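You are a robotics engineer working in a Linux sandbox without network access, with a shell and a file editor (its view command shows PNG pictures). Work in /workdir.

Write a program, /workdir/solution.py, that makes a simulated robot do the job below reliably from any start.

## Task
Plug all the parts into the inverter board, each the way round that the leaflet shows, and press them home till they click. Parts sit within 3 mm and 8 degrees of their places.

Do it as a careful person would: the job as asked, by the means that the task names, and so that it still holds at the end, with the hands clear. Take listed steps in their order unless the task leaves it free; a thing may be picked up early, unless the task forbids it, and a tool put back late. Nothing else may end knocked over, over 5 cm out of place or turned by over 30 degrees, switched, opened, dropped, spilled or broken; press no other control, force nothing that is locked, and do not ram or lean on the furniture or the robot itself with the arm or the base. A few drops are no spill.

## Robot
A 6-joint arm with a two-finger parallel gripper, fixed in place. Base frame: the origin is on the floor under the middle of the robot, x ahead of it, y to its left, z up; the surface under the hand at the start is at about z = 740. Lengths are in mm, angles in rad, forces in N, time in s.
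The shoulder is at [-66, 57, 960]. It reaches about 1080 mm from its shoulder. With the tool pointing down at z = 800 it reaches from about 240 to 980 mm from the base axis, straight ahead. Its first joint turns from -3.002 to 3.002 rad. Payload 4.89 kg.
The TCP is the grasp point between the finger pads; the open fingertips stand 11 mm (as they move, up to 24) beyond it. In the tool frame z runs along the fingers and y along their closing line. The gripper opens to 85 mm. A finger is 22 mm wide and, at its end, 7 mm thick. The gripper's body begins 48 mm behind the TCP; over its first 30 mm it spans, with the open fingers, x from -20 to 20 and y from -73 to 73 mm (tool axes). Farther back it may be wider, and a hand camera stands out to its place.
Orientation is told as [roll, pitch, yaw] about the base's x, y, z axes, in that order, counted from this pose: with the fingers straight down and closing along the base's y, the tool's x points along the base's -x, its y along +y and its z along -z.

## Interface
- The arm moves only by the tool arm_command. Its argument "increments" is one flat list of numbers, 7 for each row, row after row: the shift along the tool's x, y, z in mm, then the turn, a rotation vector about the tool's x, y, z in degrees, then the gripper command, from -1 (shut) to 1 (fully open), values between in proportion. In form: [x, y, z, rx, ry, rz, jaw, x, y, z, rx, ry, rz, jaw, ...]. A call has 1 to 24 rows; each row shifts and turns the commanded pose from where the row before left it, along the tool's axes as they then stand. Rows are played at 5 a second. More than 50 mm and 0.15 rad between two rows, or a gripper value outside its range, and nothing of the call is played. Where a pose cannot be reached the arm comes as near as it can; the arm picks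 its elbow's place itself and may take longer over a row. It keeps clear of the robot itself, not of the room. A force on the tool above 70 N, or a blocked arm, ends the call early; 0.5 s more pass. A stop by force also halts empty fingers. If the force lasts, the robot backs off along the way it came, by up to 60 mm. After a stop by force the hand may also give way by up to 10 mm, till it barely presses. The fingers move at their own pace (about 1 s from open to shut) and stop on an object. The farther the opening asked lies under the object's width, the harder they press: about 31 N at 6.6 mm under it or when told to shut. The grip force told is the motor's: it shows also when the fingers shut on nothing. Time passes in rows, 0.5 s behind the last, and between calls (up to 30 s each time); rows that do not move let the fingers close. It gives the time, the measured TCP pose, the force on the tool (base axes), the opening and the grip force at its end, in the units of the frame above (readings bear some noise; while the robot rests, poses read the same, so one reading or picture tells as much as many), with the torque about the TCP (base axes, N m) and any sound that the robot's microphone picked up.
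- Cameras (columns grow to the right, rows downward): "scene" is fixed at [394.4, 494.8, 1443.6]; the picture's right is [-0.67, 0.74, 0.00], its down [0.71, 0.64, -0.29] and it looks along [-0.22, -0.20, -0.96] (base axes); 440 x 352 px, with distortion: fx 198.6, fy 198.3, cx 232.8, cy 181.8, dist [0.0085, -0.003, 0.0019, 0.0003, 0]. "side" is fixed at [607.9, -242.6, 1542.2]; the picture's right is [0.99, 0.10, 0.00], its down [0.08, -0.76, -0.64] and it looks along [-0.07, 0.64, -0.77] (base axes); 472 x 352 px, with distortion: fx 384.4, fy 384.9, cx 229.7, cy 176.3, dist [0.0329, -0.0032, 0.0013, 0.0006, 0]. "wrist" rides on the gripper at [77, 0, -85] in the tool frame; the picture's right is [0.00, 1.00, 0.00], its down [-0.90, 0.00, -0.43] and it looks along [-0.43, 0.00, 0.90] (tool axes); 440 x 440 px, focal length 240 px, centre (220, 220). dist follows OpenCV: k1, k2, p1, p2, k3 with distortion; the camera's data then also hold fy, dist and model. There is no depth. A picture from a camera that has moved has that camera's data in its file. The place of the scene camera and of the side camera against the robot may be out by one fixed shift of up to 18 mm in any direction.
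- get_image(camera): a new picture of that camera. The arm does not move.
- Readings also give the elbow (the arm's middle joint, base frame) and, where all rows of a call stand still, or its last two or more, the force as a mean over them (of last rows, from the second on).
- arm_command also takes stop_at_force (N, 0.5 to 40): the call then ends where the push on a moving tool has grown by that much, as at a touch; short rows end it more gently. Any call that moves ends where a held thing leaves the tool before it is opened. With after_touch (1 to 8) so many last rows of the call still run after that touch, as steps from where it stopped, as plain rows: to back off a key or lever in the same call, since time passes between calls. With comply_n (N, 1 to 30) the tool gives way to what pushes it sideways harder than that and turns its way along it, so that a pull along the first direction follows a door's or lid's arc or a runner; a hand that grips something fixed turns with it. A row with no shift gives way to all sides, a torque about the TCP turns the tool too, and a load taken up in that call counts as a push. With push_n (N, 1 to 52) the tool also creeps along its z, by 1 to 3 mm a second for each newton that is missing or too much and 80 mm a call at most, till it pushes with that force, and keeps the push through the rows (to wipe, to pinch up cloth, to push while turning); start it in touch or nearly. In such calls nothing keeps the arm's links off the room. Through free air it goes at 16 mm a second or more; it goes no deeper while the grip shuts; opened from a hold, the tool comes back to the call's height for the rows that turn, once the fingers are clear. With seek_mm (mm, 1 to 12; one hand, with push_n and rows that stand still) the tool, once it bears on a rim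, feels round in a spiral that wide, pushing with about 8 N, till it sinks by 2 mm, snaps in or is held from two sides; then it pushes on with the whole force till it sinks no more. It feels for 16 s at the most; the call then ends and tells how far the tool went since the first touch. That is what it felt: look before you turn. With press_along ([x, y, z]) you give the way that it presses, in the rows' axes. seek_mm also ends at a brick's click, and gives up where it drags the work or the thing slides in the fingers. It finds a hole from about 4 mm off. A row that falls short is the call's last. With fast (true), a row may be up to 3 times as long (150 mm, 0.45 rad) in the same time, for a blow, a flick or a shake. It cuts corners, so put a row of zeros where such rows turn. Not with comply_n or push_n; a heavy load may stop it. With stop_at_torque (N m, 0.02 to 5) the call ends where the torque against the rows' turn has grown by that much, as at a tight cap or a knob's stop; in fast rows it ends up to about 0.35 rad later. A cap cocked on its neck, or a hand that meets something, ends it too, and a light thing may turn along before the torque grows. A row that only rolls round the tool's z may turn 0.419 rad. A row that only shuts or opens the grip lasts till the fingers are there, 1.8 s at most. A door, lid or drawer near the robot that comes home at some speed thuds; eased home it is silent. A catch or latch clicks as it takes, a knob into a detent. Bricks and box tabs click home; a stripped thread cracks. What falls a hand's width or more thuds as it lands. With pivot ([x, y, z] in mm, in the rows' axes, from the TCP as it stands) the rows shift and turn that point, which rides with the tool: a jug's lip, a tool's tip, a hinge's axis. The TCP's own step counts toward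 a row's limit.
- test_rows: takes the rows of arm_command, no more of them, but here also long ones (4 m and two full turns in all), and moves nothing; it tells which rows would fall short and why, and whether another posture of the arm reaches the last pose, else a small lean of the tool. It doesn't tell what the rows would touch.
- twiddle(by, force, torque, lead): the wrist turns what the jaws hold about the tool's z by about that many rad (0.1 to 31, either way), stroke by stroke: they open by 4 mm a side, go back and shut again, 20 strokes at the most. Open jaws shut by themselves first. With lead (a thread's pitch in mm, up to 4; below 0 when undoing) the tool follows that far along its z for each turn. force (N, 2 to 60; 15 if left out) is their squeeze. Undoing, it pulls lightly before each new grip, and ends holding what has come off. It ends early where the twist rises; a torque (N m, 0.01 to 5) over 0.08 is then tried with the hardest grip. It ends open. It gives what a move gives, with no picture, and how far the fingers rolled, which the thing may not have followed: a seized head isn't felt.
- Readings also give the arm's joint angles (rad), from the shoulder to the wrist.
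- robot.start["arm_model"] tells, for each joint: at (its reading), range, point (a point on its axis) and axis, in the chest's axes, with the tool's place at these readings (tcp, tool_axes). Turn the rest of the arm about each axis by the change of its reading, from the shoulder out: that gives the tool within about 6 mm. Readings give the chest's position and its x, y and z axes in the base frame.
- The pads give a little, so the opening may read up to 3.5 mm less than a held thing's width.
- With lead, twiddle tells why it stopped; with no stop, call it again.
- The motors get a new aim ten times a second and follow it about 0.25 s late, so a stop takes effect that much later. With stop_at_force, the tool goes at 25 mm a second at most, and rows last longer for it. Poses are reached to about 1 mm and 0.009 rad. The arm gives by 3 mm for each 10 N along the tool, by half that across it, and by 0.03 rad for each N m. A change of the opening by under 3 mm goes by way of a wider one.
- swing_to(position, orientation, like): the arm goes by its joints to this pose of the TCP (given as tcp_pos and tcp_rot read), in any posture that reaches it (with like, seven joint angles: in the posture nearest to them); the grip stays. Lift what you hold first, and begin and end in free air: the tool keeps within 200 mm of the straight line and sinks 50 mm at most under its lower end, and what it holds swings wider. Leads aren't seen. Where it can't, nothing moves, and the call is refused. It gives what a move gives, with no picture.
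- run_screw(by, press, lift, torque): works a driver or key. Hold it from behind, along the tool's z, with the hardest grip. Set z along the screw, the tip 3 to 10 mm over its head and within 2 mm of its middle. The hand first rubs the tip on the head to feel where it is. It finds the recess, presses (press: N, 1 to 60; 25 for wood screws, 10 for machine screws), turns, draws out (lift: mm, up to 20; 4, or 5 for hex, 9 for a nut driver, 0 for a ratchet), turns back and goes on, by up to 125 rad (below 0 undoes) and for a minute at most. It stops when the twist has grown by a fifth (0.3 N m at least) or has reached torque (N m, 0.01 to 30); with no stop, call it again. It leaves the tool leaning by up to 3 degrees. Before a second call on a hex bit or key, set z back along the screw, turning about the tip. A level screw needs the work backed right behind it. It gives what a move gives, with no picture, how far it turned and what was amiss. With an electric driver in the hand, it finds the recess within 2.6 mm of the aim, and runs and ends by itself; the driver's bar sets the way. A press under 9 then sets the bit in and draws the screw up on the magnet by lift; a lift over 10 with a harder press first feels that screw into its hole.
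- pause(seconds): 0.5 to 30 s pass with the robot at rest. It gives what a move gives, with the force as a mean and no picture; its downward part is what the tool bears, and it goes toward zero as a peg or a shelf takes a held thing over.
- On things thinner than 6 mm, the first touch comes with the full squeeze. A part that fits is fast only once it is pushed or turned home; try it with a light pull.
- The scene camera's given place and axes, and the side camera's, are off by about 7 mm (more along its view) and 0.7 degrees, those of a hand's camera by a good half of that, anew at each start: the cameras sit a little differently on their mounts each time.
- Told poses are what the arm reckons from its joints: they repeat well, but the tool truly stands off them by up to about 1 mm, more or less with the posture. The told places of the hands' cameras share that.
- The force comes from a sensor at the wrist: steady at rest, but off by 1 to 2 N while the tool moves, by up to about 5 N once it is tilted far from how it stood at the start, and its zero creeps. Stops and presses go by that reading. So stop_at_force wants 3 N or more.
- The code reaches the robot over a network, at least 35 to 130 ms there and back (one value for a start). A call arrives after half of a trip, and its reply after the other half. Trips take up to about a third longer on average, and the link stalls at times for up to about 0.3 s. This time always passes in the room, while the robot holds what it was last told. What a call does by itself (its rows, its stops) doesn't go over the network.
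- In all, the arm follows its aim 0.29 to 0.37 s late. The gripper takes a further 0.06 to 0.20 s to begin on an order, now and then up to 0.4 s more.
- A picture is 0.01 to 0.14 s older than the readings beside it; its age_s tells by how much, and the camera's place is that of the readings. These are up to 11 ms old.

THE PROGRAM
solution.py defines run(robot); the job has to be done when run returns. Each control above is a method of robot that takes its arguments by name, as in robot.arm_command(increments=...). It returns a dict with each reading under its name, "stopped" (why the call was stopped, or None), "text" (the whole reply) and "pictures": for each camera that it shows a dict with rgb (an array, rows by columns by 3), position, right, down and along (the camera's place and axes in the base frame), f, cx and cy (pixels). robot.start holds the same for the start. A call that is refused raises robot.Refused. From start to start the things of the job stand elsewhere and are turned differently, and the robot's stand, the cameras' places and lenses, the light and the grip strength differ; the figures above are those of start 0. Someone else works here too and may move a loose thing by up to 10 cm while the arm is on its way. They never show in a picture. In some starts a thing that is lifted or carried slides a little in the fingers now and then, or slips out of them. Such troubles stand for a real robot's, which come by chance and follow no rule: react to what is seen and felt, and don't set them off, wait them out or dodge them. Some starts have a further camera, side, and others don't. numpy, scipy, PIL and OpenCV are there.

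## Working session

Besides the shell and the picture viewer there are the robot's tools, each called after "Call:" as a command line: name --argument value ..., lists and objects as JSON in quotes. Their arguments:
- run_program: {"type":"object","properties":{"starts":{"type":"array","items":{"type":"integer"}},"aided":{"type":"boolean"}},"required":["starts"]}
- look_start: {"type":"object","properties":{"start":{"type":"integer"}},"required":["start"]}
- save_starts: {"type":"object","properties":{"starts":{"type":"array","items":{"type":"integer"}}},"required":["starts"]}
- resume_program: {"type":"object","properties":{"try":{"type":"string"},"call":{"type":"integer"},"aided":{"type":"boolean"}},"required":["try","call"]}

Start 0 reads:
t: 0.0
tcp_pos: [115.4, 445.5, 1055.4]
tcp_rot: [-0.002, 0.0, 0.0]
ft_force: [0.0, 0.0, 0.0]
torque: [0.0, 0.0, 0.0]
gripper_width: 85.1
grasp_force: 0.1
joint angles: [1.145, -0.127, 0.0, 1.915, 1.785, 1.571, 1.145]
elbow: [31.0, -46.2, 1382.0]
chest position: [-0.1, 0.1, 959.9]
chest axes: [[1.0, 0.0, 0.0], [0.0, 1.0, 0.0], [0.0, 0.0, 1.0]]
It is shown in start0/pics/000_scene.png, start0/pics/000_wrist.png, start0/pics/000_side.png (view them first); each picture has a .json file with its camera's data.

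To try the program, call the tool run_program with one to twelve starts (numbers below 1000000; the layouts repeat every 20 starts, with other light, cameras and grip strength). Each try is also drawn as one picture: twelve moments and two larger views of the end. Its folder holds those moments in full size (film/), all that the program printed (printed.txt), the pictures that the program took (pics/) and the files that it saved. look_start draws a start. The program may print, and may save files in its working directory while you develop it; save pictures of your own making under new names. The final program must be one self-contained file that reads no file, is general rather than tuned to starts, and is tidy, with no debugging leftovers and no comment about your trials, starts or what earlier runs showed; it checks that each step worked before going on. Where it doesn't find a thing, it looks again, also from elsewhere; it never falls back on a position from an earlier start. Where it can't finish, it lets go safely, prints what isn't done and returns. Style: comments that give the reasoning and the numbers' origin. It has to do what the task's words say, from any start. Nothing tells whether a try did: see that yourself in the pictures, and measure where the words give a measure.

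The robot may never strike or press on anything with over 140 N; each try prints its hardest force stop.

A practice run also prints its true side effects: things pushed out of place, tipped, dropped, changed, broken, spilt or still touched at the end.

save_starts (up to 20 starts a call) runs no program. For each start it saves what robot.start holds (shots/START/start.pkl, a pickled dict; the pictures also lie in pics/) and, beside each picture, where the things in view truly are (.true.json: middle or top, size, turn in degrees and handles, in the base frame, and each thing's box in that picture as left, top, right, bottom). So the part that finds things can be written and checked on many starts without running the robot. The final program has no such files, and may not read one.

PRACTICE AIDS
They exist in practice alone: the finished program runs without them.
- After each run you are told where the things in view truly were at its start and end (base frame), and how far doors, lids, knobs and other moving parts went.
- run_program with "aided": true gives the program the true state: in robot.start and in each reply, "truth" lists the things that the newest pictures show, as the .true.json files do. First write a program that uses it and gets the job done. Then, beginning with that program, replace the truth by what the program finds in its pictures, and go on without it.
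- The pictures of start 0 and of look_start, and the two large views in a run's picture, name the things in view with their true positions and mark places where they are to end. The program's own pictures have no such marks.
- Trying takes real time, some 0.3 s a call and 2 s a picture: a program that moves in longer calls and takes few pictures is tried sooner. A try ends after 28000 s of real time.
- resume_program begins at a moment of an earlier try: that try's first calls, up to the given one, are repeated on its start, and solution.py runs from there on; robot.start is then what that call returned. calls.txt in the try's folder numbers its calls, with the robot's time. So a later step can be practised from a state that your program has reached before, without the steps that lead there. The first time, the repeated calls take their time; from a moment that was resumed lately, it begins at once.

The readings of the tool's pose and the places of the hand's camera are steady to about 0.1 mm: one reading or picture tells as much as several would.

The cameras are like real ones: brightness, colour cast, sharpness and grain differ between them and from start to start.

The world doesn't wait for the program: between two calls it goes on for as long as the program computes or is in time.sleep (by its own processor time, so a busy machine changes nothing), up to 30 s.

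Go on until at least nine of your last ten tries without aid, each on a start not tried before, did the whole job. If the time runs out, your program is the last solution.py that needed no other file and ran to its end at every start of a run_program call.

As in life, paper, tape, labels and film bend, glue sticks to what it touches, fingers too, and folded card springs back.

```bash
cd /workdir; ls -laR . | head -50; for f in start0/pics/*.json; do echo $f; cat $f; echo; done; nproc; free -g; python3 -c "import cv2, scipy, numpy; print(cv2.__version__, scipy.__version__, numpy.__version__)"
```

```text
.:
total 16
drwxr-xr-x  4 agent agent 4096 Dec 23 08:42 .
drwxr-xr-x 22 root  root  4096 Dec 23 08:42 ..
drwxr-xr-x  2 agent agent 4096 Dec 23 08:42 pics
drwxr-xr-x  3 agent agent 4096 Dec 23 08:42 start0

./pics:
total 8
drwxr-xr-x 2 agent agent 4096 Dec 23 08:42 .
drwxr-xr-x 4 agent agent 4096 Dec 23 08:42 ..

./start0:
total 12
drwxr-xr-x 3 agent agent 4096 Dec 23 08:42 .
drwxr-xr-x 4 agent agent 4096 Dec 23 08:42 ..
drwxr-xr-x 2 agent agent 4096 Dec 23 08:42 pics

./start0/pics:
total 832
drwxr-xr-x 2 agent agent   4096 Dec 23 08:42 .
drwxr-xr-x 3 agent agent   4096 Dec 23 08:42 ..
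-rw-r--r-- 1 agent agent    272 Jan  1  1970 000_scene.json
-rw-r--r-- 1 agent agent 259374 Jan  1  1970 000_scene.png
-rw-r--r-- 1 agent agent    271 Jan  1  1970 000_side.json
-rw-r--r-- 1 agent agent 279801 Jan  1  1970 000_side.png
-rw-r--r-- 1 agent agent    193 Jan  1  1970 000_wrist.json
-rw-r--r-- 1 agent agent 283104 Jan  1  1970 000_wrist.png
start0/pics/000_scene.json
{"position": [394.4, 494.8, 1443.6], "right": [-0.671, 0.7415, 0.0], "down": [0.7088, 0.6414, -0.2937], "along": [-0.2178, -0.1971, -0.9559], "f": 198.6, "cx": 232.8, "cy": 181.8, "fy": 198.3, "dist": [0.0085, -0.003, 0.0019, 0.0003, 0], "model": "radial", "age_s": 0.017}
start0/pics/000_side.json
{"position": [607.9, -242.6, 1542.2], "right": [0.9948, 0.1017, 0.0], "down": [0.078, -0.763, -0.6417], "along": [-0.0653, 0.6384, -0.767], "f": 384.4, "cx": 229.7, "cy": 176.3, "fy": 384.9, "dist": [0.0329, -0.0032, 0.0013, 0.0006, 0], "model": "radial", "age_s": 0.048}
start0/pics/000_wrist.json
{"position": [38.8, 445.6, 1139.0], "right": [0.0001, 1.0, -0.0013], "down": [0.9035, 0.0005, 0.4287], "along": [0.4287, -0.0012, -0.9035], "f": 240.3, "cx": 220.0, "cy": 220.0, "age_s": 0.018}
2
               total        used        free      shared  buff/cache   available
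Mem:               3           0           3           0           0           3
Swap:              0           0           0
4.12.0 1.16.1 2.3.5
```

View /workdir/start0/pics/000_scene.png

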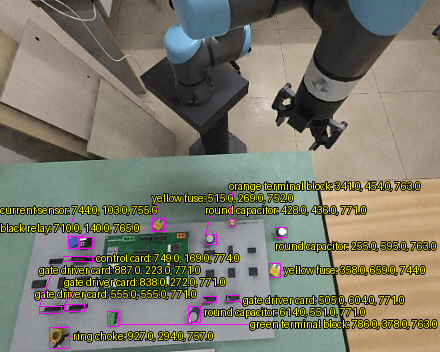

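View /workdir/start0/pics/000_wrist.png

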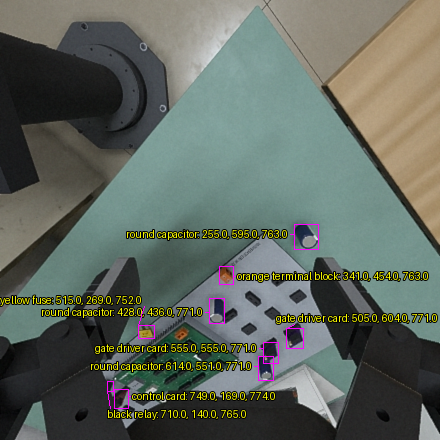

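View /workdir/start0/pics/000_side.png

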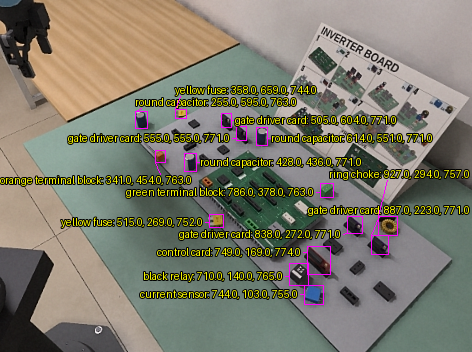

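Call:
save_starts --starts '[0,1,2,3,4,5,6,7,8,9,10,11,12,13,14,15,16,17,18,19]'

```text
shots/0: start.pkl, pics/000_scene.true.json, pics/000_wrist.true.json, pics/000_side.true.json
shots/1: start.pkl, pics/000_scene.true.json, pics/000_wrist.true.json, pics/000_side.true.json
shots/2: start.pkl, pics/000_scene.true.json, pics/000_wrist.true.json, pics/000_side.true.json
shots/3: start.pkl, pics/000_scene.true.json, pics/000_wrist.true.json, pics/000_side.true.json
shots/4: start.pkl, pics/000_scene.true.json, pics/000_wrist.true.json, pics/000_side.true.json
shots/5: start.pkl, pics/000_scene.true.json, pics/000_wrist.true.json, pics/000_side.true.json
shots/6: start.pkl, pics/000_scene.true.json, pics/000_wrist.true.json, pics/000_side.true.json
shots/7: start.pkl, pics/000_scene.true.json, pics/000_wrist.true.json, pics/000_side.true.json
shots/8: start.pkl, pics/000_scene.true.json, pics/000_wrist.true.json, pics/000_side.true.json
shots/9: start.pkl, pics/000_scene.true.json, pics/000_wrist.true.json, pics/000_side.true.json
shots/10: start.pkl, pics/000_scene.true.json, pics/000_wrist.true.json, pics/000_side.true.json
shots/11: start.pkl, pics/000_scene.true.json, pics/000_wrist.true.json, pics/000_side.true.json
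shots/12: start.pkl, pics/000_scene.true.json, pics/000_wrist.true.json, pics/000_side.true.json
shots/13: start.pkl, pics/000_scene.true.json, pics/000_wrist.true.json, pics/000_side.true.json
shots/14: start.pkl, pics/000_scene.true.json, pics/000_wrist.true.json, pics/000_side.true.json
shots/15: start.pkl, pics/000_scene.true.json, pics/000_wrist.true.json, pics/000_side.true.json
shots/16: start.pkl, pics/000_scene.true.json, pics/000_wrist.true.json, pics/000_side.true.json
shots/17: start.pkl, pics/000_scene.true.json, pics/000_wrist.true.json, pics/000_side.true.json
shots/18: start.pkl, pics/000_scene.true.json, pics/000_wrist.true.json, pics/000_side.true.json
shots/19: start.pkl, pics/000_scene.true.json, pics/000_wrist.true.json, pics/000_side.true.json
```

Call:
look_start --start 1

```text
t: 0.0
tcp_pos: [221.5, 589.6, 1085.8]
tcp_rot: [-0.004, -0.002, 0.002]
ft_force: [0.0, 0.0, 0.0]
torque: [0.0, 0.0, 0.0]
gripper_width: 85.1
grasp_force: 0.0
joint angles: [1.084, 0.257, 0.0, 1.424, 1.679, 1.574, 1.082]
elbow: [104.1, 99.0, 1371.2]
chest position: [0.0, -0.2, 959.9]
chest axes: [[1.0, 0.0, 0.0], [0.0, 1.0, 0.0], [0.0, 0.0, 1.0]]
pictures: runs/002_start1/pics/000_scene.png, runs/002_start1/pics/000_wrist.png, runs/002_start1/pics/000_side.png
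```

```bash
cd /workdir; ls -R shots/0 runs; cat shots/0/pics/000_side.true.json; echo; cat shots/0/pics/000_scene.true.json; python3 -c "
import pickle
d=pickle.load(open('shots/0/start.pkl','rb'))
for k,v in d.items():
    if k!='pictures': print(k,v)
print({k:list(v) for k,v in d['pictures'].items()})
"
```

```text
runs:
002_start1

runs/002_start1:
pics

runs/002_start1/pics:
000_scene.json
000_scene.png
000_side.json
000_side.png
000_wrist.json
000_wrist.png

shots/0:
pics
start.pkl

shots/0/pics:
000_scene.json
000_scene.png
000_scene.true.json
000_side.json
000_side.png
000_side.true.json
000_wrist.json
000_wrist.png
000_wrist.true.json
{"time_s": 0.0, "things": [{"name": "gate driver card", "centre": [555.0, 555.0, 771.0], "size": [36.0, 11.0, 42.0], "yaw": -45.0, "tilt": 3, "foot_top_z": [749.0, 792.0], "box": [236, 126, 246, 140]}, {"name": "gate driver card", "centre": [505.0, 604.0, 771.0], "size": [36.0, 11.0, 42.0], "yaw": -45.0, "tilt": 3, "foot_top_z": [749.0, 792.0], "box": [221, 113, 231, 127]}, {"name": "gate driver card", "centre": [838.0, 272.0, 771.0], "size": [36.0, 11.0, 42.0], "yaw": -45.0, "tilt": 3, "foot_top_z": [749.0, 792.0], "box": [347, 216, 362, 233]}, {"name": "gate driver card", "centre": [887.0, 223.0, 771.0], "size": [36.0, 11.0, 42.0], "yaw": -45.0, "tilt": 3, "foot_top_z": [749.0, 792.0], "box": [371, 235, 388, 254]}, {"name": "round capacitor", "centre": [255.0, 595.0, 763.0], "size": [30.0, 30.0, 46.0], "yaw": 130.0, "tilt": 0, "foot_top_z": [740.0, 786.0], "box": [135, 111, 147, 128]}, {"name": "round capacitor", "centre": [428.0, 436.0, 771.0], "size": [30.0, 30.0, 46.0], "yaw": -130.0, "tilt": 0, "foot_top_z": [748.0, 793.0], "box": [184, 153, 196, 171]}, {"name": "round capacitor", "centre": [614.0, 551.0, 771.0], "size": [30.0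, 30.0, 46.0], "yaw": -11.0, "tilt": 0, "foot_top_z": [748.0, 793.0], "box": [256, 127, 267, 145]}, {"name": "ring choke", "centre": [927.0, 294.0, 757.0], "size": [38.0, 20.0, 49.0], "yaw": 3.0, "tilt": 93, "foot_top_z": [746.0, 769.0], "box": [378, 216, 397, 235]}, {"name": "current sensor", "centre": [744.0, 103.0, 755.0], "size": [30.0, 14.0, 34.0], "yaw": -104.0, "tilt": 90, "foot_top_z": [748.0, 762.0], "box": [304, 285, 323, 304]}, {"name": "control card", "centre": [749.0, 169.0, 774.0], "size": [60.0, 11.0, 48.0], "yaw": -45.0, "tilt": 3, "foot_top_z": [749.0, 798.0], "box": [307, 246, 330, 274]}, {"name": "black relay", "centre": [710.0, 140.0, 765.0], "size": [29.0, 26.0, 34.0], "yaw": 50.0, "tilt": 0, "foot_top_z": [748.0, 782.0], "box": [289, 263, 308, 285]}, {"name": "yellow fuse", "centre": [515.0, 269.0, 752.0], "size": [29.0, 9.0, 34.0], "yaw": 102.0, "tilt": 87, "foot_top_z": [746.0, 757.0], "box": [209, 214, 223, 227]}, {"name": "yellow fuse", "centre": [358.0, 659.0, 744.0], "size": [29.0, 9.0, 34.0], "yaw": 101.0, "tilt": 87, "foot_top_z": [738.0, 749.0], "box": [175, 109, 186, 118]}, {"name": "orange terminal block", "centre": [341.0, 454.0, 763.0], "size": [20.0, 17.0, 30.0], "yaw": -135.0, "tilt": 0, "foot_top_z": [748.0, 777.0], "box": [155, 150, 165, 162]}, {"name": "green terminal block", "centre": [786.0, 378.0, 763.0], "size": [31.0, 17.0, 30.0], "yaw": -136.0, "tilt": 0, "foot_top_z": [748.0, 777.0], "box": [320, 183, 333, 197]}]}
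{"time_s": 0.0, "things": [{"name": "gate driver card", "centre": [555.0, 555.0, 771.0], "size": [36.0, 11.0, 42.0], "yaw": -45.0, "tilt": 3, "foot_top_z": [749.0, 792.0], "box": [203, 296, 216, 302]}, {"name": "gate driver card", "centre": [505.0, 604.0, 771.0], "size": [36.0, 11.0, 42.0], "yaw": -45.0, "tilt": 3, "foot_top_z": [749.0, 792.0], "box": [227, 295, 239, 301]}, {"name": "gate driver card", "centre": [838.0, 272.0, 771.0], "size": [36.0, 11.0, 42.0], "yaw": -45.0, "tilt": 3, "foot_top_z": [749.0, 792.0], "box": [64, 304, 84, 311]}, {"name": "gate driver card", "centre": [887.0, 223.0, 771.0], "size": [36.0, 11.0, 42.0], "yaw": -45.0, "tilt": 3, "foot_top_z": [749.0, 792.0], "box": [39, 306, 61, 313]}, {"name": "round capacitor", "centre": [255.0, 595.0, 763.0], "size": [30.0, 30.0, 46.0], "yaw": 130.0, "tilt": 0, "foot_top_z": [740.0, 786.0], "box": [275, 227, 287, 237]}, {"name": "round capacitor", "centre": [428.0, 436.0, 771.0], "size": [30.0, 30.0, 46.0], "yaw": -130.0, "tilt": 0, "foot_top_z": [748.0, 793.0], "box": [205, 234, 216, 244]}, {"name": "round capacitor", "centre": [614.0, 551.0, 771.0], "size": [30.0, 30.0, 46.0], "yaw": -11.0, "tilt": 0, "foot_top_z": [748.0, 793.0], "box": [188, 306, 200, 322]}, {"name": "ring choke", "centre": [927.0, 294.0, 757.0], "size": [38.0, 20.0, 49.0], "yaw": 3.0, "tilt": 93, "foot_top_z": [746.0, 769.0], "box": [49, 327, 69, 348]}, {"name": "current sensor", "centre": [744.0, 103.0, 755.0], "size": [30.0, 14.0, 34.0], "yaw": -104.0, "tilt": 90, "foot_top_z": [748.0, 762.0], "box": [68, 236, 79, 248]}, {"name": "control card", "centre": [749.0, 169.0, 774.0], "size": [60.0, 11.0, 48.0], "yaw": -45.0, "tilt": 3, "foot_top_z": [749.0, 798.0], "box": [63, 256, 92, 261]}, {"name": "black relay", "centre": [710.0, 140.0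, 765.0], "size": [29.0, 26.0, 34.0], "yaw": 50.0, "tilt": 0, "foot_top_z": [748.0, 782.0], "box": [78, 237, 92, 248]}, {"name": "yellow fuse", "centre": [515.0, 269.0, 752.0], "size": [29.0, 9.0, 34.0], "yaw": 102.0, "tilt": 87, "foot_top_z": [746.0, 757.0], "box": [152, 218, 164, 231]}, {"name": "yellow fuse", "centre": [358.0, 659.0, 744.0], "size": [29.0, 9.0, 34.0], "yaw": 101.0, "tilt": 87, "foot_top_z": [738.0, 749.0], "box": [269, 263, 280, 277]}, {"name": "orange terminal block", "centre": [341.0, 454.0, 763.0], "size": [20.0, 17.0, 30.0], "yaw": -135.0, "tilt": 0, "foot_top_z": [748.0, 777.0], "box": [229, 219, 235, 226]}, {"name": "green terminal block", "centre": [786.0, 378.0, 763.0], "size": [31.0, 17.0, 30.0], "yaw": -136.0, "tilt": 0, "foot_top_z": [748.0, 777.0], "box": [107, 311, 118, 326]}]}stopped None
text t: 0.0
tcp_pos: [115.4, 445.5, 1055.4]
tcp_rot: [-0.002, 0.0, 0.0]
ft_force: [0.0, 0.0, 0.0]
torque: [0.0, 0.0, 0.0]
gripper_width: 85.1
grasp_force: 0.1
joint angles: [1.145, -0.127, 0.0, 1.915, 1.785, 1.571, 1.145]
elbow: [31.0, -46.2, 1382.0]
chest position: [-0.1, 0.1, 959.9]
chest axes: [[1.0, 0.0, 0.0], [0.0, 1.0, 0.0], [0.0, 0.0, 1.0]]
t 0.0
tcp_pos [115.4, 445.5, 1055.4]
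tcp_rot [-0.002, 0.0, 0.0]
ft_force [0.0, 0.0, 0.0]
torque [0.0, 0.0, 0.0]
gripper_width 85.1
grasp_force 0.1
joint angles [1.145, -0.127, 0.0, 1.915, 1.785, 1.571, 1.145]
elbow [31.0, -46.2, 1382.0]
chest position [-0.1, 0.1, 959.9]
chest axes [[1.0, 0.0, 0.0], [0.0, 1.0, 0.0], [0.0, 0.0, 1.0]]
arm_model {'at': [1.14424, -0.12793, 0.0, 1.91463, 1.78582, 1.57097, 1.14424], 'range': [[-2.96706, 2.96706], [-1.65806, 1.95477], [0.0, 0.0], [0.03491, 2.86234], [-1.15192, 4.76475], [-2.96706, 2.96706], [-3.05433, 3.05433]], 'point': [[60.0, 0.0, 0.0], [-65.6, 57.1, 0.0], [-65.6, 57.1, 0.0], [31.2, -46.5, 421.5], [189.6, 302.1, 337.5], [74.0, 354.7, 337.5], [115.3, 445.6, 237.4]], 'axis': [[0.0, 0.0, 1.0], [-0.9104, 0.4137, 0.0], [0.0, 0.0, 0.0], [-0.9104, 0.4137, 0.0], [0.9104, -0.4137, 0.0], [-0.4137, -0.9104, 0.0009], [-0.0003, -0.0009, -1.0]], 'slides': [False, False, False, False, False, False, False], 'tcp': [115.3, 445.5, 95.4], 'tool_axes': [[-1.0, -0.0001, 0.0003], [-0.0001, 1.0, -0.0009], [-0.0003, -0.0009, -1.0]]}
{'scene': ['position', 'right', 'down', 'along', 'f', 'cx', 'cy', 'fy', 'dist', 'model', 'age_s', 'rgb'], 'wrist': ['position', 'right', 'down', 'along', 'f', 'cx', 'cy', 'age_s', 'rgb'], 'side': ['position', 'right', 'down', 'along', 'f', 'cx', 'cy', 'fy', 'dist', 'model', 'age_s', 'rgb']}
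```

View /workdir/runs/002_start1/pics/000_side.png

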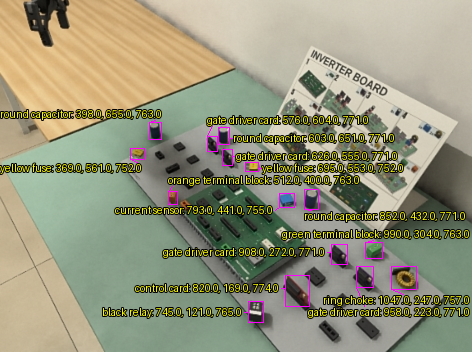

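```bash
cd /workdir; mkdir -p v; python3 -c "
import cv2
im=cv2.imread('shots/0/pics/000_side.png'); cv2.imwrite('v/a.png',cv2.resize(im,None,fx=3.5,fy=3.5,interpolation=cv2.INTER_CUBIC))
im=cv2.imread('shots/0/pics/000_scene.png')[150:,:340]; cv2.imwrite('v/b.png',cv2.resize(im,None,fx=4.5,fy=4.5,interpolation=cv2.INTER_CUBIC))
"
python3 - <<'E'
import json,glob,pickle
for s in range(20):
    d=pickle.load(open(f'/workdir/shots/{s}/start.pkl','rb'))
    T={}
    for f in glob.glob(f'/workdir/shots/{s}/pics/*.true.json'):
        for t in json.load(open(f))['things']:
            T[(t['name'],tuple(t['centre']))]=t
    print('START',s,d['tcp_pos'],list(d['pictures']),len(T))
    if s<6:
      for k,t in sorted(T.items()): print('   ',t['name'],t['centre'],t['size'],t['yaw'],t['tilt'],t['foot_top_z'], {k:v for k,v in t.items() if k not in ('name','centre','size','yaw','tilt','foot_top_z','box')})
E
```

```text
START 0 [115.4, 445.5, 1055.4] ['scene', 'wrist', 'side'] 15
    black relay [710.0, 140.0, 765.0] [29.0, 26.0, 34.0] 50.0 0 [748.0, 782.0] {}
    control card [749.0, 169.0, 774.0] [60.0, 11.0, 48.0] -45.0 3 [749.0, 798.0] {}
    current sensor [744.0, 103.0, 755.0] [30.0, 14.0, 34.0] -104.0 90 [748.0, 762.0] {}
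    gate driver card [505.0, 604.0, 771.0] [36.0, 11.0, 42.0] -45.0 3 [749.0, 792.0] {}
    gate driver card [555.0, 555.0, 771.0] [36.0, 11.0, 42.0] -45.0 3 [749.0, 792.0] {}
    gate driver card [838.0, 272.0, 771.0] [36.0, 11.0, 42.0] -45.0 3 [749.0, 792.0] {}
    gate driver card [887.0, 223.0, 771.0] [36.0, 11.0, 42.0] -45.0 3 [749.0, 792.0] {}
    green terminal block [786.0, 378.0, 763.0] [31.0, 17.0, 30.0] -136.0 0 [748.0, 777.0] {}
    orange terminal block [341.0, 454.0, 763.0] [20.0, 17.0, 30.0] -135.0 0 [748.0, 777.0] {}
    ring choke [927.0, 294.0, 757.0] [38.0, 20.0, 49.0] 3.0 93 [746.0, 769.0] {}
    round capacitor [255.0, 595.0, 763.0] [30.0, 30.0, 46.0] 130.0 0 [740.0, 786.0] {}
    round capacitor [428.0, 436.0, 771.0] [30.0, 30.0, 46.0] -130.0 0 [748.0, 793.0] {}
    round capacitor [614.0, 551.0, 771.0] [30.0, 30.0, 46.0] -11.0 0 [748.0, 793.0] {}
    yellow fuse [358.0, 659.0, 744.0] [29.0, 9.0, 34.0] 101.0 87 [738.0, 749.0] {}
    yellow fuse [515.0, 269.0, 752.0] [29.0, 9.0, 34.0] 102.0 87 [746.0, 757.0] {}
START 1 [221.5, 589.6, 1085.8] ['scene', 'wrist', 'side'] 15
    black relay [745.0, 121.0, 765.0] [29.0, 26.0, 34.0] 89.0 0 [748.0, 782.0] {}
    control card [820.0, 169.0, 774.0] [60.0, 11.0, 48.0] -45.0 2 [749.0, 798.0] {}
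    current sensor [793.0, 441.0, 755.0] [30.0, 14.0, 34.0] 24.0 90 [748.0, 762.0] {}
    gate driver card [576.0, 604.0, 771.0] [36.0, 11.0, 42.0] -45.0 3 [749.0, 792.0] {}
    gate driver card [626.0, 555.0, 771.0] [36.0, 11.0, 42.0] -45.0 3 [749.0, 792.0] {}
    gate driver card [908.0, 272.0, 771.0] [36.0, 11.0, 42.0] -45.0 3 [749.0, 792.0] {}
    gate driver card [958.0, 223.0, 771.0] [36.0, 11.0, 42.0] -45.0 3 [749.0, 792.0] {}
    green terminal block [990.0, 304.0, 763.0] [31.0, 17.0, 30.0] -142.0 0 [748.0, 777.0] {}
    orange terminal block [512.0, 400.0, 763.0] [20.0, 17.0, 30.0] -90.0 0 [748.0, 777.0] {}
    ring choke [1047.0, 247.0, 757.0] [38.0, 20.0, 49.0] 18.0 93 [746.0, 769.0] {}
    round capacitor [398.0, 655.0, 763.0] [30.0, 30.0, 46.0] 165.0 0 [740.0, 786.0] {}
    round capacitor [603.0, 651.0, 771.0] [30.0, 30.0, 46.0] 0.0 0 [748.0, 794.0] {}
    round capacitor [852.0, 432.0, 771.0] [30.0, 30.0, 46.0] 72.0 0 [748.0, 794.0] {}
    yellow fuse [369.0, 561.0, 752.0] [29.0, 9.0, 34.0] 164.0 87 [746.0, 757.0] {}
    yellow fuse [695.0, 553.0, 752.0] [29.0, 9.0, 34.0] 92.0 87 [746.0, 757.0] {}
START 2 [522.5, 205.3, 1043.5] ['scene', 'wrist', 'side'] 16
    black relay [783.0, 463.0, 765.0] [29.0, 26.0, 34.0] -15.0 0 [748.0, 782.0] {}
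    control card [714.0, 205.0, 774.0] [60.0, 11.0, 48.0] -45.0 2 [749.0, 798.0] {}
    current sensor [888.0, 123.0, 755.0] [30.0, 14.0, 34.0] 157.0 90 [748.0, 762.0] {}
    gate driver card [470.0, 640.0, 771.0] [36.0, 11.0, 42.0] -45.0 3 [749.0, 792.0] {}
    gate driver card [520.0, 590.0, 771.0] [36.0, 11.0, 42.0] -45.0 3 [749.0, 792.0] {}
    gate driver card [802.0, 307.0, 771.0] [36.0, 11.0, 42.0] -45.0 3 [749.0, 792.0] {}
    gate driver card [852.0, 258.0, 771.0] [36.0, 11.0, 42.0] -45.0 3 [749.0, 792.0] {}
    green terminal block [816.0, 400.0, 763.0] [31.0, 17.0, 30.0] 13.0 0 [748.0, 777.0] {}
    inverter main board [580.0, 368.0, 770.0] [270.0, 170.0, 44.0] -45.0 0 [748.0, 792.0] {}
    orange terminal block [396.0, 437.0, 763.0] [20.0, 17.0, 30.0] 40.0 0 [748.0, 777.0] {}
    ring choke [669.0, 153.0, 757.0] [38.0, 20.0, 49.0] 61.0 93 [746.0, 769.0] {}
    round capacitor [301.0, 495.0, 771.0] [30.0, 30.0, 46.0] 53.0 0 [748.0, 794.0] {}
    round capacitor [367.0, 470.0, 771.0] [30.0, 30.0, 46.0] 79.0 0 [748.0, 794.0] {}
    round capacitor [612.0, 633.0, 771.0] [30.0, 30.0, 46.0] 120.0 0 [748.0, 794.0] {}
    yellow fuse [196.0, 530.0, 744.0] [29.0, 9.0, 34.0] 167.0 87 [738.0, 749.0] {}
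    yellow fuse [519.0, 645.0, 752.0] [29.0, 9.0, 34.0] -44.0 87 [746.0, 757.0] {}
START 3 [559.8, 39.0, 1099.1] ['scene', 'wrist', 'side'] 16
    black relay [747.0, -416.0, 765.0] [29.0, 26.0, 34.0] 155.0 0 [748.0, 782.0] {}
    control card [550.0, -460.0, 774.0] [60.0, 11.0, 48.0] -90.0 3 [749.0, 798.0] {}
    current sensor [722.0, -268.0, 755.0] [30.0, 14.0, 34.0] 13.0 90 [748.0, 762.0] {}
    gate driver card [685.0, -520.0, 771.0] [36.0, 11.0, 42.0] -90.0 3 [749.0, 792.0] {}
    gate driver card [685.0, -450.0, 771.0] [36.0, 11.0, 42.0] -90.0 3 [749.0, 792.0] {}
    gate driver card [685.0, -50.0, 771.0] [36.0, 11.0, 42.0] -90.0 3 [749.0, 792.0] {}
    gate driver card [685.0, 20.0, 771.0] [36.0, 11.0, 42.0] -90.0 3 [749.0, 792.0] {}
    green terminal block [704.0, -681.0, 755.0] [31.0, 17.0, 30.0] 124.0 0 [740.0, 770.0] {}
    inverter main board [570.0, -250.0, 770.0] [270.0, 170.0, 44.0] -90.0 0 [748.0, 792.0] {}
    orange terminal block [429.0, -82.0, 750.0] [20.0, 17.0, 30.0] -115.0 90 [740.0, 760.0] {}
    ring choke [491.0, -602.0, 757.0] [38.0, 20.0, 49.0] 31.0 93 [746.0, 769.0] {}
    round capacitor [492.0, -25.0, 771.0] [30.0, 30.0, 46.0] -171.0 0 [748.0, 793.0] {}
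    round capacitor [706.0, -128.0, 771.0] [30.0, 30.0, 46.0] -47.0 0 [748.0, 793.0] {}
    round capacitor [780.0, 8.0, 771.0] [30.0, 30.0, 46.0] 144.0 0 [748.0, 793.0] {}
    yellow fuse [627.0, 159.0, 747.0] [29.0, 9.0, 34.0] -62.0 83 [738.0, 757.0] {}
    yellow fuse [728.0, -177.0, 752.0] [29.0, 9.0, 34.0] 131.0 87 [746.0, 757.0] {}
START 4 [417.1, -336.9, 1041.5] ['scene', 'wrist', 'side'] 16
    black relay [743.0, -272.0, 765.0] [29.0, 26.0, 34.0] 36.0 0 [748.0, 782.0] {}
    control card [550.0, -410.0, 774.0] [60.0, 11.0, 48.0] -90.0 2 [749.0, 798.0] {}
    current sensor [469.0, -495.0, 755.0] [30.0, 14.0, 34.0] 158.0 90 [748.0, 762.0] {}
    gate driver card [685.0, -470.0, 771.0] [36.0, 11.0, 42.0] -90.0 3 [749.0, 792.0] {}
    gate driver card [685.0, -400.0, 771.0] [36.0, 11.0, 42.0] -90.0 3 [749.0, 792.0] {}
    gate driver card [685.0, 0.0, 771.0] [36.0, 11.0, 42.0] -90.0 3 [749.0, 792.0] {}
    gate driver card [685.0, 70.0, 771.0] [36.0, 11.0, 42.0] -90.0 3 [749.0, 792.0] {}
    green terminal block [624.0, -359.0, 763.0] [31.0, 17.0, 30.0] -1.0 0 [748.0, 777.0] {}
    inverter main board [570.0, -200.0, 770.0] [270.0, 170.0, 44.0] -90.0 0 [748.0, 792.0] {}
    orange terminal block [726.0, 93.0, 763.0] [20.0, 17.0, 30.0] 84.0 0 [748.0, 777.0] {}
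    ring choke [550.0, -556.0, 757.0] [38.0, 20.0, 49.0] -117.0 93 [746.0, 769.0] {}
    round capacitor [404.0, 177.0, 763.0] [30.0, 30.0, 46.0] 99.0 0 [740.0, 786.0] {}
    round capacitor [422.0, 30.0, 755.0] [30.0, 30.0, 46.0] -88.0 90 [737.0, 772.0] {}
    round capacitor [771.0, -195.0, 771.0] [30.0, 30.0, 46.0] -75.0 0 [748.0, 794.0] {}
    yellow fuse [491.0, -19.0, 752.0] [29.0, 9.0, 34.0] -126.0 87 [746.0, 757.0] {}
    yellow fuse [777.0, 49.0, 752.0] [29.0, 9.0, 34.0] 55.0 87 [746.0, 757.0] {}
START 5 [-183.9, 557.5, 1026.0] ['scene', 'wrist', 'side'] 15
    black relay [438.0, 763.0, 765.0] [29.0, 26.0, 34.0] -145.0 0 [748.0, 782.0] {}
    control card [510.0, 550.0, 774.0] [60.0, 11.0, 48.0] 0.0 3 [749.0, 798.0] {}
    current sensor [594.0, 475.0, 755.0] [30.0, 14.0, 34.0] 5.0 90 [748.0, 762.0] {}
    gate driver card [30.0, 685.0, 771.0] [36.0, 11.0, 42.0] 0.0 3 [749.0, 792.0] {}
    gate driver card [100.0, 685.0, 771.0] [36.0, 11.0, 42.0] 0.0 3 [749.0, 792.0] {}
    gate driver card [500.0, 685.0, 771.0] [36.0, 11.0, 42.0] 0.0 3 [749.0, 792.0] {}
    gate driver card [570.0, 685.0, 771.0] [36.0, 11.0, 42.0] 0.0 3 [749.0, 792.0] {}
    green terminal block [552.0, 772.0, 763.0] [31.0, 17.0, 30.0] -54.0 0 [748.0, 777.0] {}
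    orange terminal block [-3.0, 425.0, 750.0] [20.0, 17.0, 30.0] 135.0 90 [740.0, 760.0] {}
    ring choke [721.0, 679.0, 749.0] [38.0, 20.0, 49.0] -137.0 93 [738.0, 761.0] {}
    round capacitor [35.0, 726.0, 771.0] [30.0, 30.0, 46.0] -80.0 0 [748.0, 794.0] {}
    round capacitor [106.0, 460.0, 771.0] [30.0, 30.0, 46.0] 107.0 0 [748.0, 793.0] {}
    round capacitor [188.0, 768.0, 771.0] [30.0, 30.0, 46.0] -52.0 0 [748.0, 794.0] {}
    yellow fuse [25.0, 512.0, 752.0] [29.0, 9.0, 34.0] -16.0 87 [746.0, 757.0] {}
    yellow fuse [60.0, 528.0, 752.0] [29.0, 9.0, 34.0] 101.0 87 [746.0, 757.0] {}
START 6 [550.9, -104.7, 1103.8] ['scene', 'wrist', 'side'] 15
START 7 [298.1, 322.3, 1046.4] ['scene', 'wrist', 'side'] 16
START 8 [145.2, 545.0, 1032.2] ['scene', 'wrist', 'side'] 15
START 9 [446.8, -307.3, 1063.4] ['scene', 'wrist', 'side'] 16
START 10 [284.4, 468.2, 1077.2] ['scene', 'wrist', 'side'] 15
START 11 [645.6, -26.8, 1071.7] ['scene', 'wrist', 'side'] 15
START 12 [473.5, 283.8, 1060.0] ['scene', 'wrist', 'side'] 16
START 13 [197.6, 432.2, 1032.0] ['scene', 'wrist', 'side'] 15
START 14 [613.1, 105.0, 1067.7] ['scene', 'wrist', 'side'] 16
START 15 [490.6, 299.3, 1067.9] ['scene', 'wrist', 'side'] 16
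START 16 [370.8, 433.6, 1090.1] ['scene', 'wrist', 'side'] 16
START 17 [404.2, 351.4, 1031.4] ['scene', 'wrist', 'side'] 16
START 18 [530.6, 178.3, 996.6] ['scene', 'wrist', 'side'] 15
START 19 [505.7, 273.5, 1099.9] ['scene', 'wrist', 'side'] 16
```

View /workdir/v/a.png

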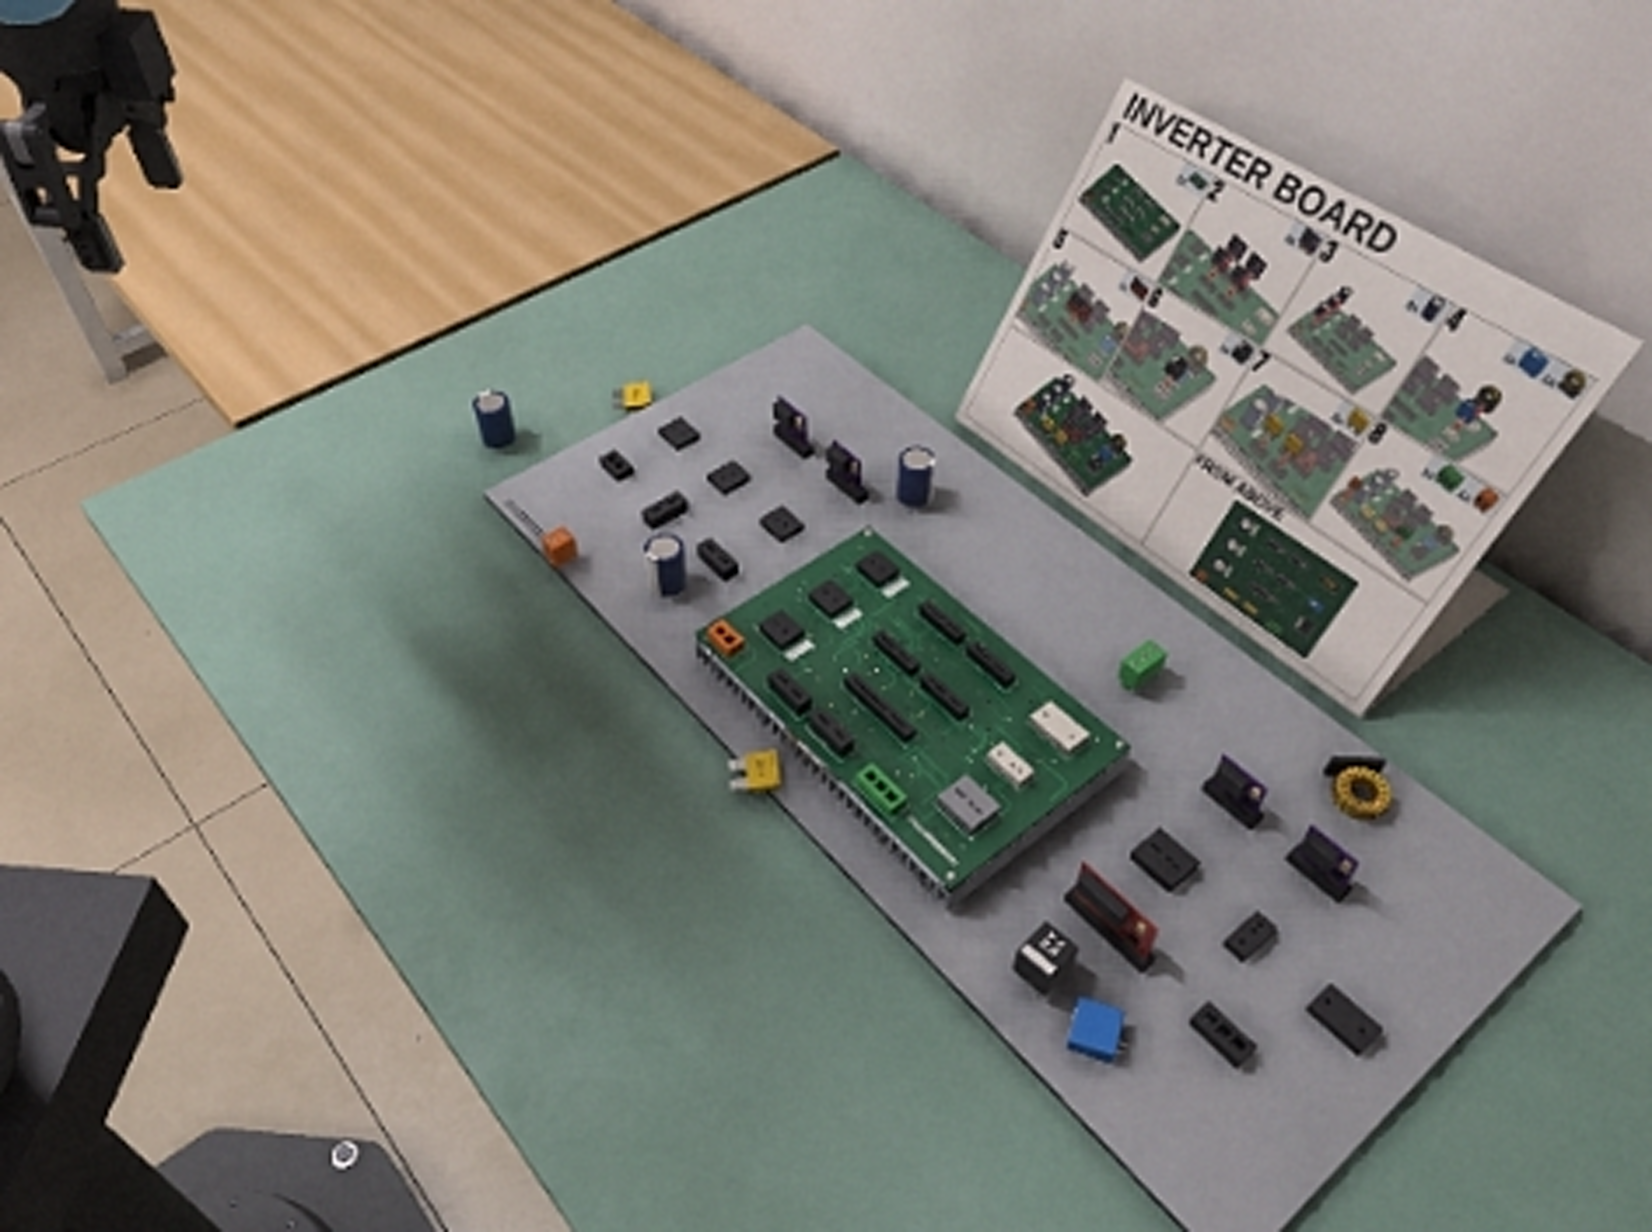

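View /workdir/v/b.png

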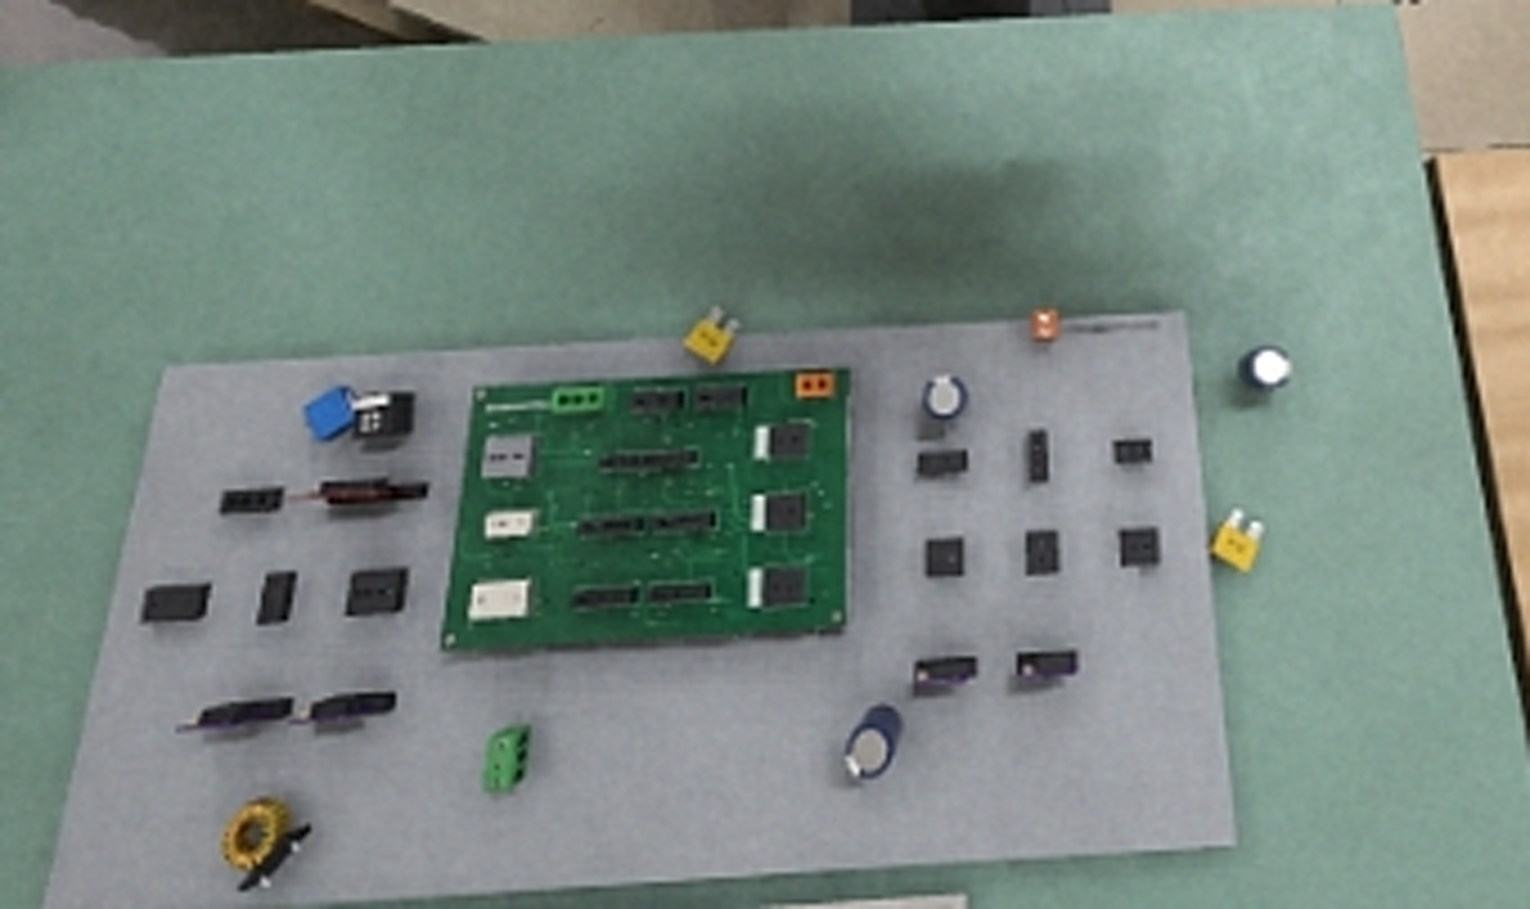

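```bash
cd /workdir; cat > lay.py <<'E'
import json,glob,pickle,numpy as np
def things(s):
    T={}
    for f in glob.glob(f'/workdir/shots/{s}/pics/*.true.json'):
        for t in json.load(open(f))['things']:
            T[(t['name'],tuple(t['centre']))]=t
    return [t for k,t in sorted(T.items())]
def board(s):
    T=things(s)
    c=[t for t in T if t['name']=='control card'][0]
    a=np.radians(c['yaw']); R=np.array([[np.cos(a),-np.sin(a)],[np.sin(a),np.cos(a)]])
    return np.array(c['centre'][:2])-R@[210,-20],c['yaw'],R
if __name__=='__main__':
  for s in range(20):
    o,y,R=board(s)
    b=[t['centre'] for t in things(s) if 'main' in t['name']]
    print('START',s,o.round(),y,b)
    out=[]
    for t in things(s):
        if 'main' in t['name']: continue
        p=R.T@(np.array(t['centre'][:2])-o)
        if 'card' in t['name'] and t['tilt']<5 and t['yaw']==y: continue
        out.append(f"{t['name'].split()[0][:3]}{t['name'].split()[1][:3]}({p[0]:.0f},{p[1]:.0f},z{t['foot_top_z'][0]:.0f},t{t['tilt']},r{np.hypot(*t['centre'][:2]):.0f})")
    print('   ',' '.join(out))
E
python3 lay.py
```

```text
START 0 [615. 332.] -45.0 []
    blarel(203,-68,z748,t0,r724) cursen(253,-70,z748,t90,r751) greter(88,154,z748,t0,r872) orater(-280,-107,z748,t0,r568) rincho(247,194,z746,t93,r973) roucap(-441,-68,z740,t0,r647) roucap(-206,-58,z748,t0,r611) roucap(-156,155,z748,t0,r825) yelfus(-413,50,z738,t87,r750) yelfus(-26,-115,z746,t87,r581)
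START 1 [686. 332.] -45.0 []
    blarel(191,-107,z748,t0,r755) cursen(-1,153,z748,t90,r907) greter(235,196,z748,t0,r1036) orater(-171,-74,z748,t0,r650) rincho(315,196,z746,t93,r1076) roucap(-432,25,z740,t0,r766) roucap(-284,167,z748,t0,r887) roucap(47,189,z748,t0,r955) yelfus(-386,-62,z746,t87,r671) yelfus(-150,163,z746,t87,r888)
START 2 [580. 368.] -45.0 [[580.0, 368.0, 770.0]]
    blarel(76,211,z748,t0,r910) cursen(391,45,z748,t90,r896) greter(144,190,z748,t0,r909) orater(-179,-81,z748,t0,r590) rincho(215,-89,z746,t93,r686) roucap(-287,-107,z748,t0,r579) roucap(-223,-78,z748,t0,r596) roucap(-165,211,z748,t0,r880) yelfus(-386,-156,z738,t87,r565) yelfus(-239,153,z746,t87,r828)
START 3 [ 570. -250.] -90.0 [[570.0, -250.0, 770.0]]
    blarel(166,177,z748,t0,r855) cursen(18,152,z748,t90,r770) greter(431,134,z740,t0,r979) orater(-168,-141,z740,t90,r437) rincho(352,-79,z746,t93,r777) roucap(-225,-78,z748,t0,r493) roucap(-122,136,z748,t0,r718) roucap(-258,210,z748,t0,r780) yelfus(-409,57,z738,t83,r647) yelfus(-73,158,z746,t87,r749)
START 4 [ 570. -200.] -90.0 [[570.0, -200.0, 770.0]]
    blarel(72,173,z748,t0,r791) cursen(295,-101,z748,t90,r682) greter(159,54,z748,t0,r720) orater(-293,156,z748,t0,r732) rincho(356,-20,z746,t93,r782) roucap(-377,-166,z740,t0,r441) roucap(-230,-148,z737,t90,r423) roucap(-5,201,z748,t0,r795) yelfus(-181,-79,z746,t87,r491) yelfus(-249,207,z746,t87,r779)
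START 5 [300. 570.] 0.0 []
    blarel(138,193,z748,t0,r880) cursen(294,-95,z748,t90,r761) greter(252,202,z748,t0,r949) orater(-303,-145,z740,t90,r425) rincho(421,109,z738,t93,r990) roucap(-265,156,z748,t0,r727) roucap(-194,-110,z748,t0,r472) roucap(-112,198,z748,t0,r791) yelfus(-275,-58,z746,t87,r513) yelfus(-240,-42,z746,t87,r531)
START 6 [615. 262.] -45.0 []
    blarel(91,175,z748,t0,r865) cursen(180,-113,z748,t90,r664) greter(39,165,z748,t0,r836) orater(-173,-74,z748,t0,r551) rincho(414,39,z739,t81,r935) roucap(-327,-141,z737,t90,r485) roucap(-271,-79,z748,t0,r541) roucap(-209,170,z748,t0,r790) yelfus(-115,166,z746,t87,r797) yelfus(-19,196,z746,t87,r848)
START 7 [250. 570.] 0.0 [[250.0, 570.0, 770.0]]
    blarel(122,-149,z740,t90,r562) cursen(283,204,z748,t90,r940) greter(137,108,z748,t0,r781) orater(-73,137,z748,t0,r729) rincho(293,-52,z746,t93,r750) roucap(-304,205,z748,t0,r777) roucap(-184,193,z748,t0,r766) roucap(-123,-142,z737,t90,r446) yelfus(-346,-110,z746,t87,r470) yelfus(-52,176,z746,t87,r772)
START 8 [651. 368.] -45.0 []
    blarel(153,184,z748,t0,r971) cursen(298,-90,z748,t90,r803) greter(269,166,z748,t0,r1002) orater(-400,-66,z740,t0,r684) rincho(243,-71,z746,t93,r786) roucap(-238,-91,z748,t0,r630) roucap(-185,-96,z748,t0,r625) roucap(-222,180,z748,t0,r900) yelfus(-290,-108,z746,t87,r618) yelfus(-404,75,z740,t100,r820)
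START 9 [ 570. -150.] -90.0 [[570.0, -150.0, 770.0]]
    blarel(382,-21,z748,t0,r764) cursen(302,-64,z748,t90,r678) greter(376,-71,z748,t0,r725) orater(-404,-27,z740,t0,r599) rincho(82,213,z746,t93,r817) roucap(-411,94,z740,t0,r713) roucap(-133,135,z748,t0,r705) roucap(-30,171,z748,t0,r751) yelfus(-392,-93,z740,t101,r535) yelfus(-301,-64,z746,t87,r528)
START 10 [580. 297.] -45.0 []
    blarel(418,-135,z740,t0,r786) cursen(294,-101,z748,t90,r716) greter(177,13,z748,t90,r737) orater(-378,-91,z748,t0,r557) rincho(241,208,z746,t93,r938) roucap(-206,-74,z748,t0,r546) roucap(-197,162,z748,t0,r781) roucap(-131,194,z748,t0,r816) yelfus(-402,1,z740,t90,r653) yelfus(-199,75,z748,t95,r694)
START 11 [686. 332.] -45.0 []
    blarel(-53,137,z748,t0,r879) cursen(49,138,z748,t90,r908) greter(322,-46,z748,t0,r884) orater(-405,85,z740,t0,r819) rincho(200,-72,z746,t93,r788) roucap(-427,-89,z734,t90,r655) roucap(-186,167,z748,t0,r888) roucap(-131,160,z748,t0,r887) yelfus(-297,-62,z746,t87,r659) yelfus(-183,-98,z746,t87,r625)
START 12 [615. 403.] -45.0 [[615.0, 403.0, 770.0]]
    blarel(-65,-149,z740,t90,r576) cursen(155,141,z748,t90,r913) greter(194,-77,z748,t0,r728) orater(-254,-64,z748,t0,r664) rincho(412,53,z736,t101,r955) roucap(-421,107,z737,t90,r869) roucap(-205,-107,z748,t0,r615) roucap(30,131,z748,t0,r870) yelfus(-242,163,z746,t87,r887) yelfus(-206,165,z746,t87,r886)
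START 13 [580. 297.] -45.0 []
    blarel(-99,214,z748,t0,r840) cursen(226,-62,z748,t90,r702) greter(123,131,z748,t0,r817) orater(-207,-38,z748,t0,r581) rincho(177,215,z746,t93,r916) roucap(-305,-108,z748,t0,r523) roucap(-62,160,z748,t0,r791) roucap(5,202,z748,t0,r847) yelfus(-435,-9,z738,t87,r654) yelfus(-124,138,z746,t87,r762)
START 14 [ 569. -200.] -90.0 [[570.0, -200.0, 770.0]]
    blarel(163,-77,z748,t0,r611) cursen(427,35,z740,t90,r871) greter(240,-85,z748,t0,r654) orater(-241,-104,z748,t0,r467) rincho(342,-97,z746,t93,r719) roucap(-324,-62,z748,t0,r522) roucap(-447,110,z740,t0,r723) roucap(-202,158,z748,t0,r727) yelfus(-408,-59,z736,t73,r551) yelfus(-141,131,z746,t87,r702)
START 15 [580. 368.] -45.0 [[580.0, 368.0, 770.0]]
    blarel(246,200,z748,t0,r956) cursen(400,57,z740,t99,r912) greter(192,193,z748,t0,r928) orater(-247,-87,z748,t0,r591) rincho(173,-70,z746,t93,r681) roucap(-415,48,z740,t0,r765) roucap(-150,207,z748,t0,r877) roucap(72,200,z748,t0,r898) yelfus(-115,131,z746,t87,r802) yelfus(-26,113,z746,t87,r792)
START 16 [300. 570.] 0.0 [[300.0, 570.0, 770.0]]
    blarel(-76,165,z748,t0,r768) cursen(383,-42,z748,t90,r863) greter(36,135,z748,t0,r781) orater(-446,0,z740,t0,r588) rincho(199,170,z746,t93,r893) roucap(-450,90,z740,t0,r677) roucap(-242,206,z748,t0,r778) roucap(-236,-153,z737,t90,r422) yelfus(-297,192,z746,t87,r762) yelfus(-173,191,z746,t87,r772)
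START 17 [300. 520.] 0.0 [[300.0, 520.0, 770.0]]
    blarel(448,-82,z740,t0,r867) cursen(278,-57,z748,t90,r741) greter(259,161,z748,t0,r881) orater(-288,-71,z748,t0,r449) rincho(279,-106,z746,t93,r712) roucap(-351,-60,z748,t0,r463) roucap(-343,-158,z737,t90,r365) roucap(124,135,z748,t0,r780) yelfus(-128,114,z746,t87,r657) yelfus(-33,156,z746,t87,r727)
START 18 [ 569. -250.] -90.0 []
    blarel(287,203,z748,t0,r940) cursen(422,-3,z740,t90,r879) greter(316,-63,z748,t0,r759) orater(-441,34,z740,t0,r633) rincho(140,211,z746,t93,r872) roucap(-324,-55,z748,t0,r519) roucap(-424,-51,z737,t90,r546) roucap(-154,216,z748,t0,r791) yelfus(-308,-99,z746,t87,r474) yelfus(-185,161,z746,t87,r733)
START 19 [580. 297.] -45.0 [[580.0, 297.0, 770.0]]
    blarel(442,175,z740,t0,r1022) cursen(65,159,z748,t90,r822) greter(150,139,z748,t0,r836) orater(-215,-96,z748,t0,r524) rincho(381,-23,z744,t96,r833) roucap(-216,186,z748,t0,r806) roucap(-162,162,z748,t0,r783) roucap(21,214,z748,t0,r863) yelfus(-409,44,z736,t74,r696) yelfus(-115,211,z746,t87,r835)
```

```bash
cd /workdir; python3 -c "
import cv2,numpy as np
for cam in ['scene','side']:
  ims=[cv2.resize(cv2.imread(f'shots/{s}/pics/000_{cam}.png'),(400,310)) for s in range(20)]
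  cv2.imwrite(f'v/{cam}.png',np.vstack([np.hstack(ims[i*5:i*5+5]) for i in range(4)]))
"
```

```text
(no output)
```

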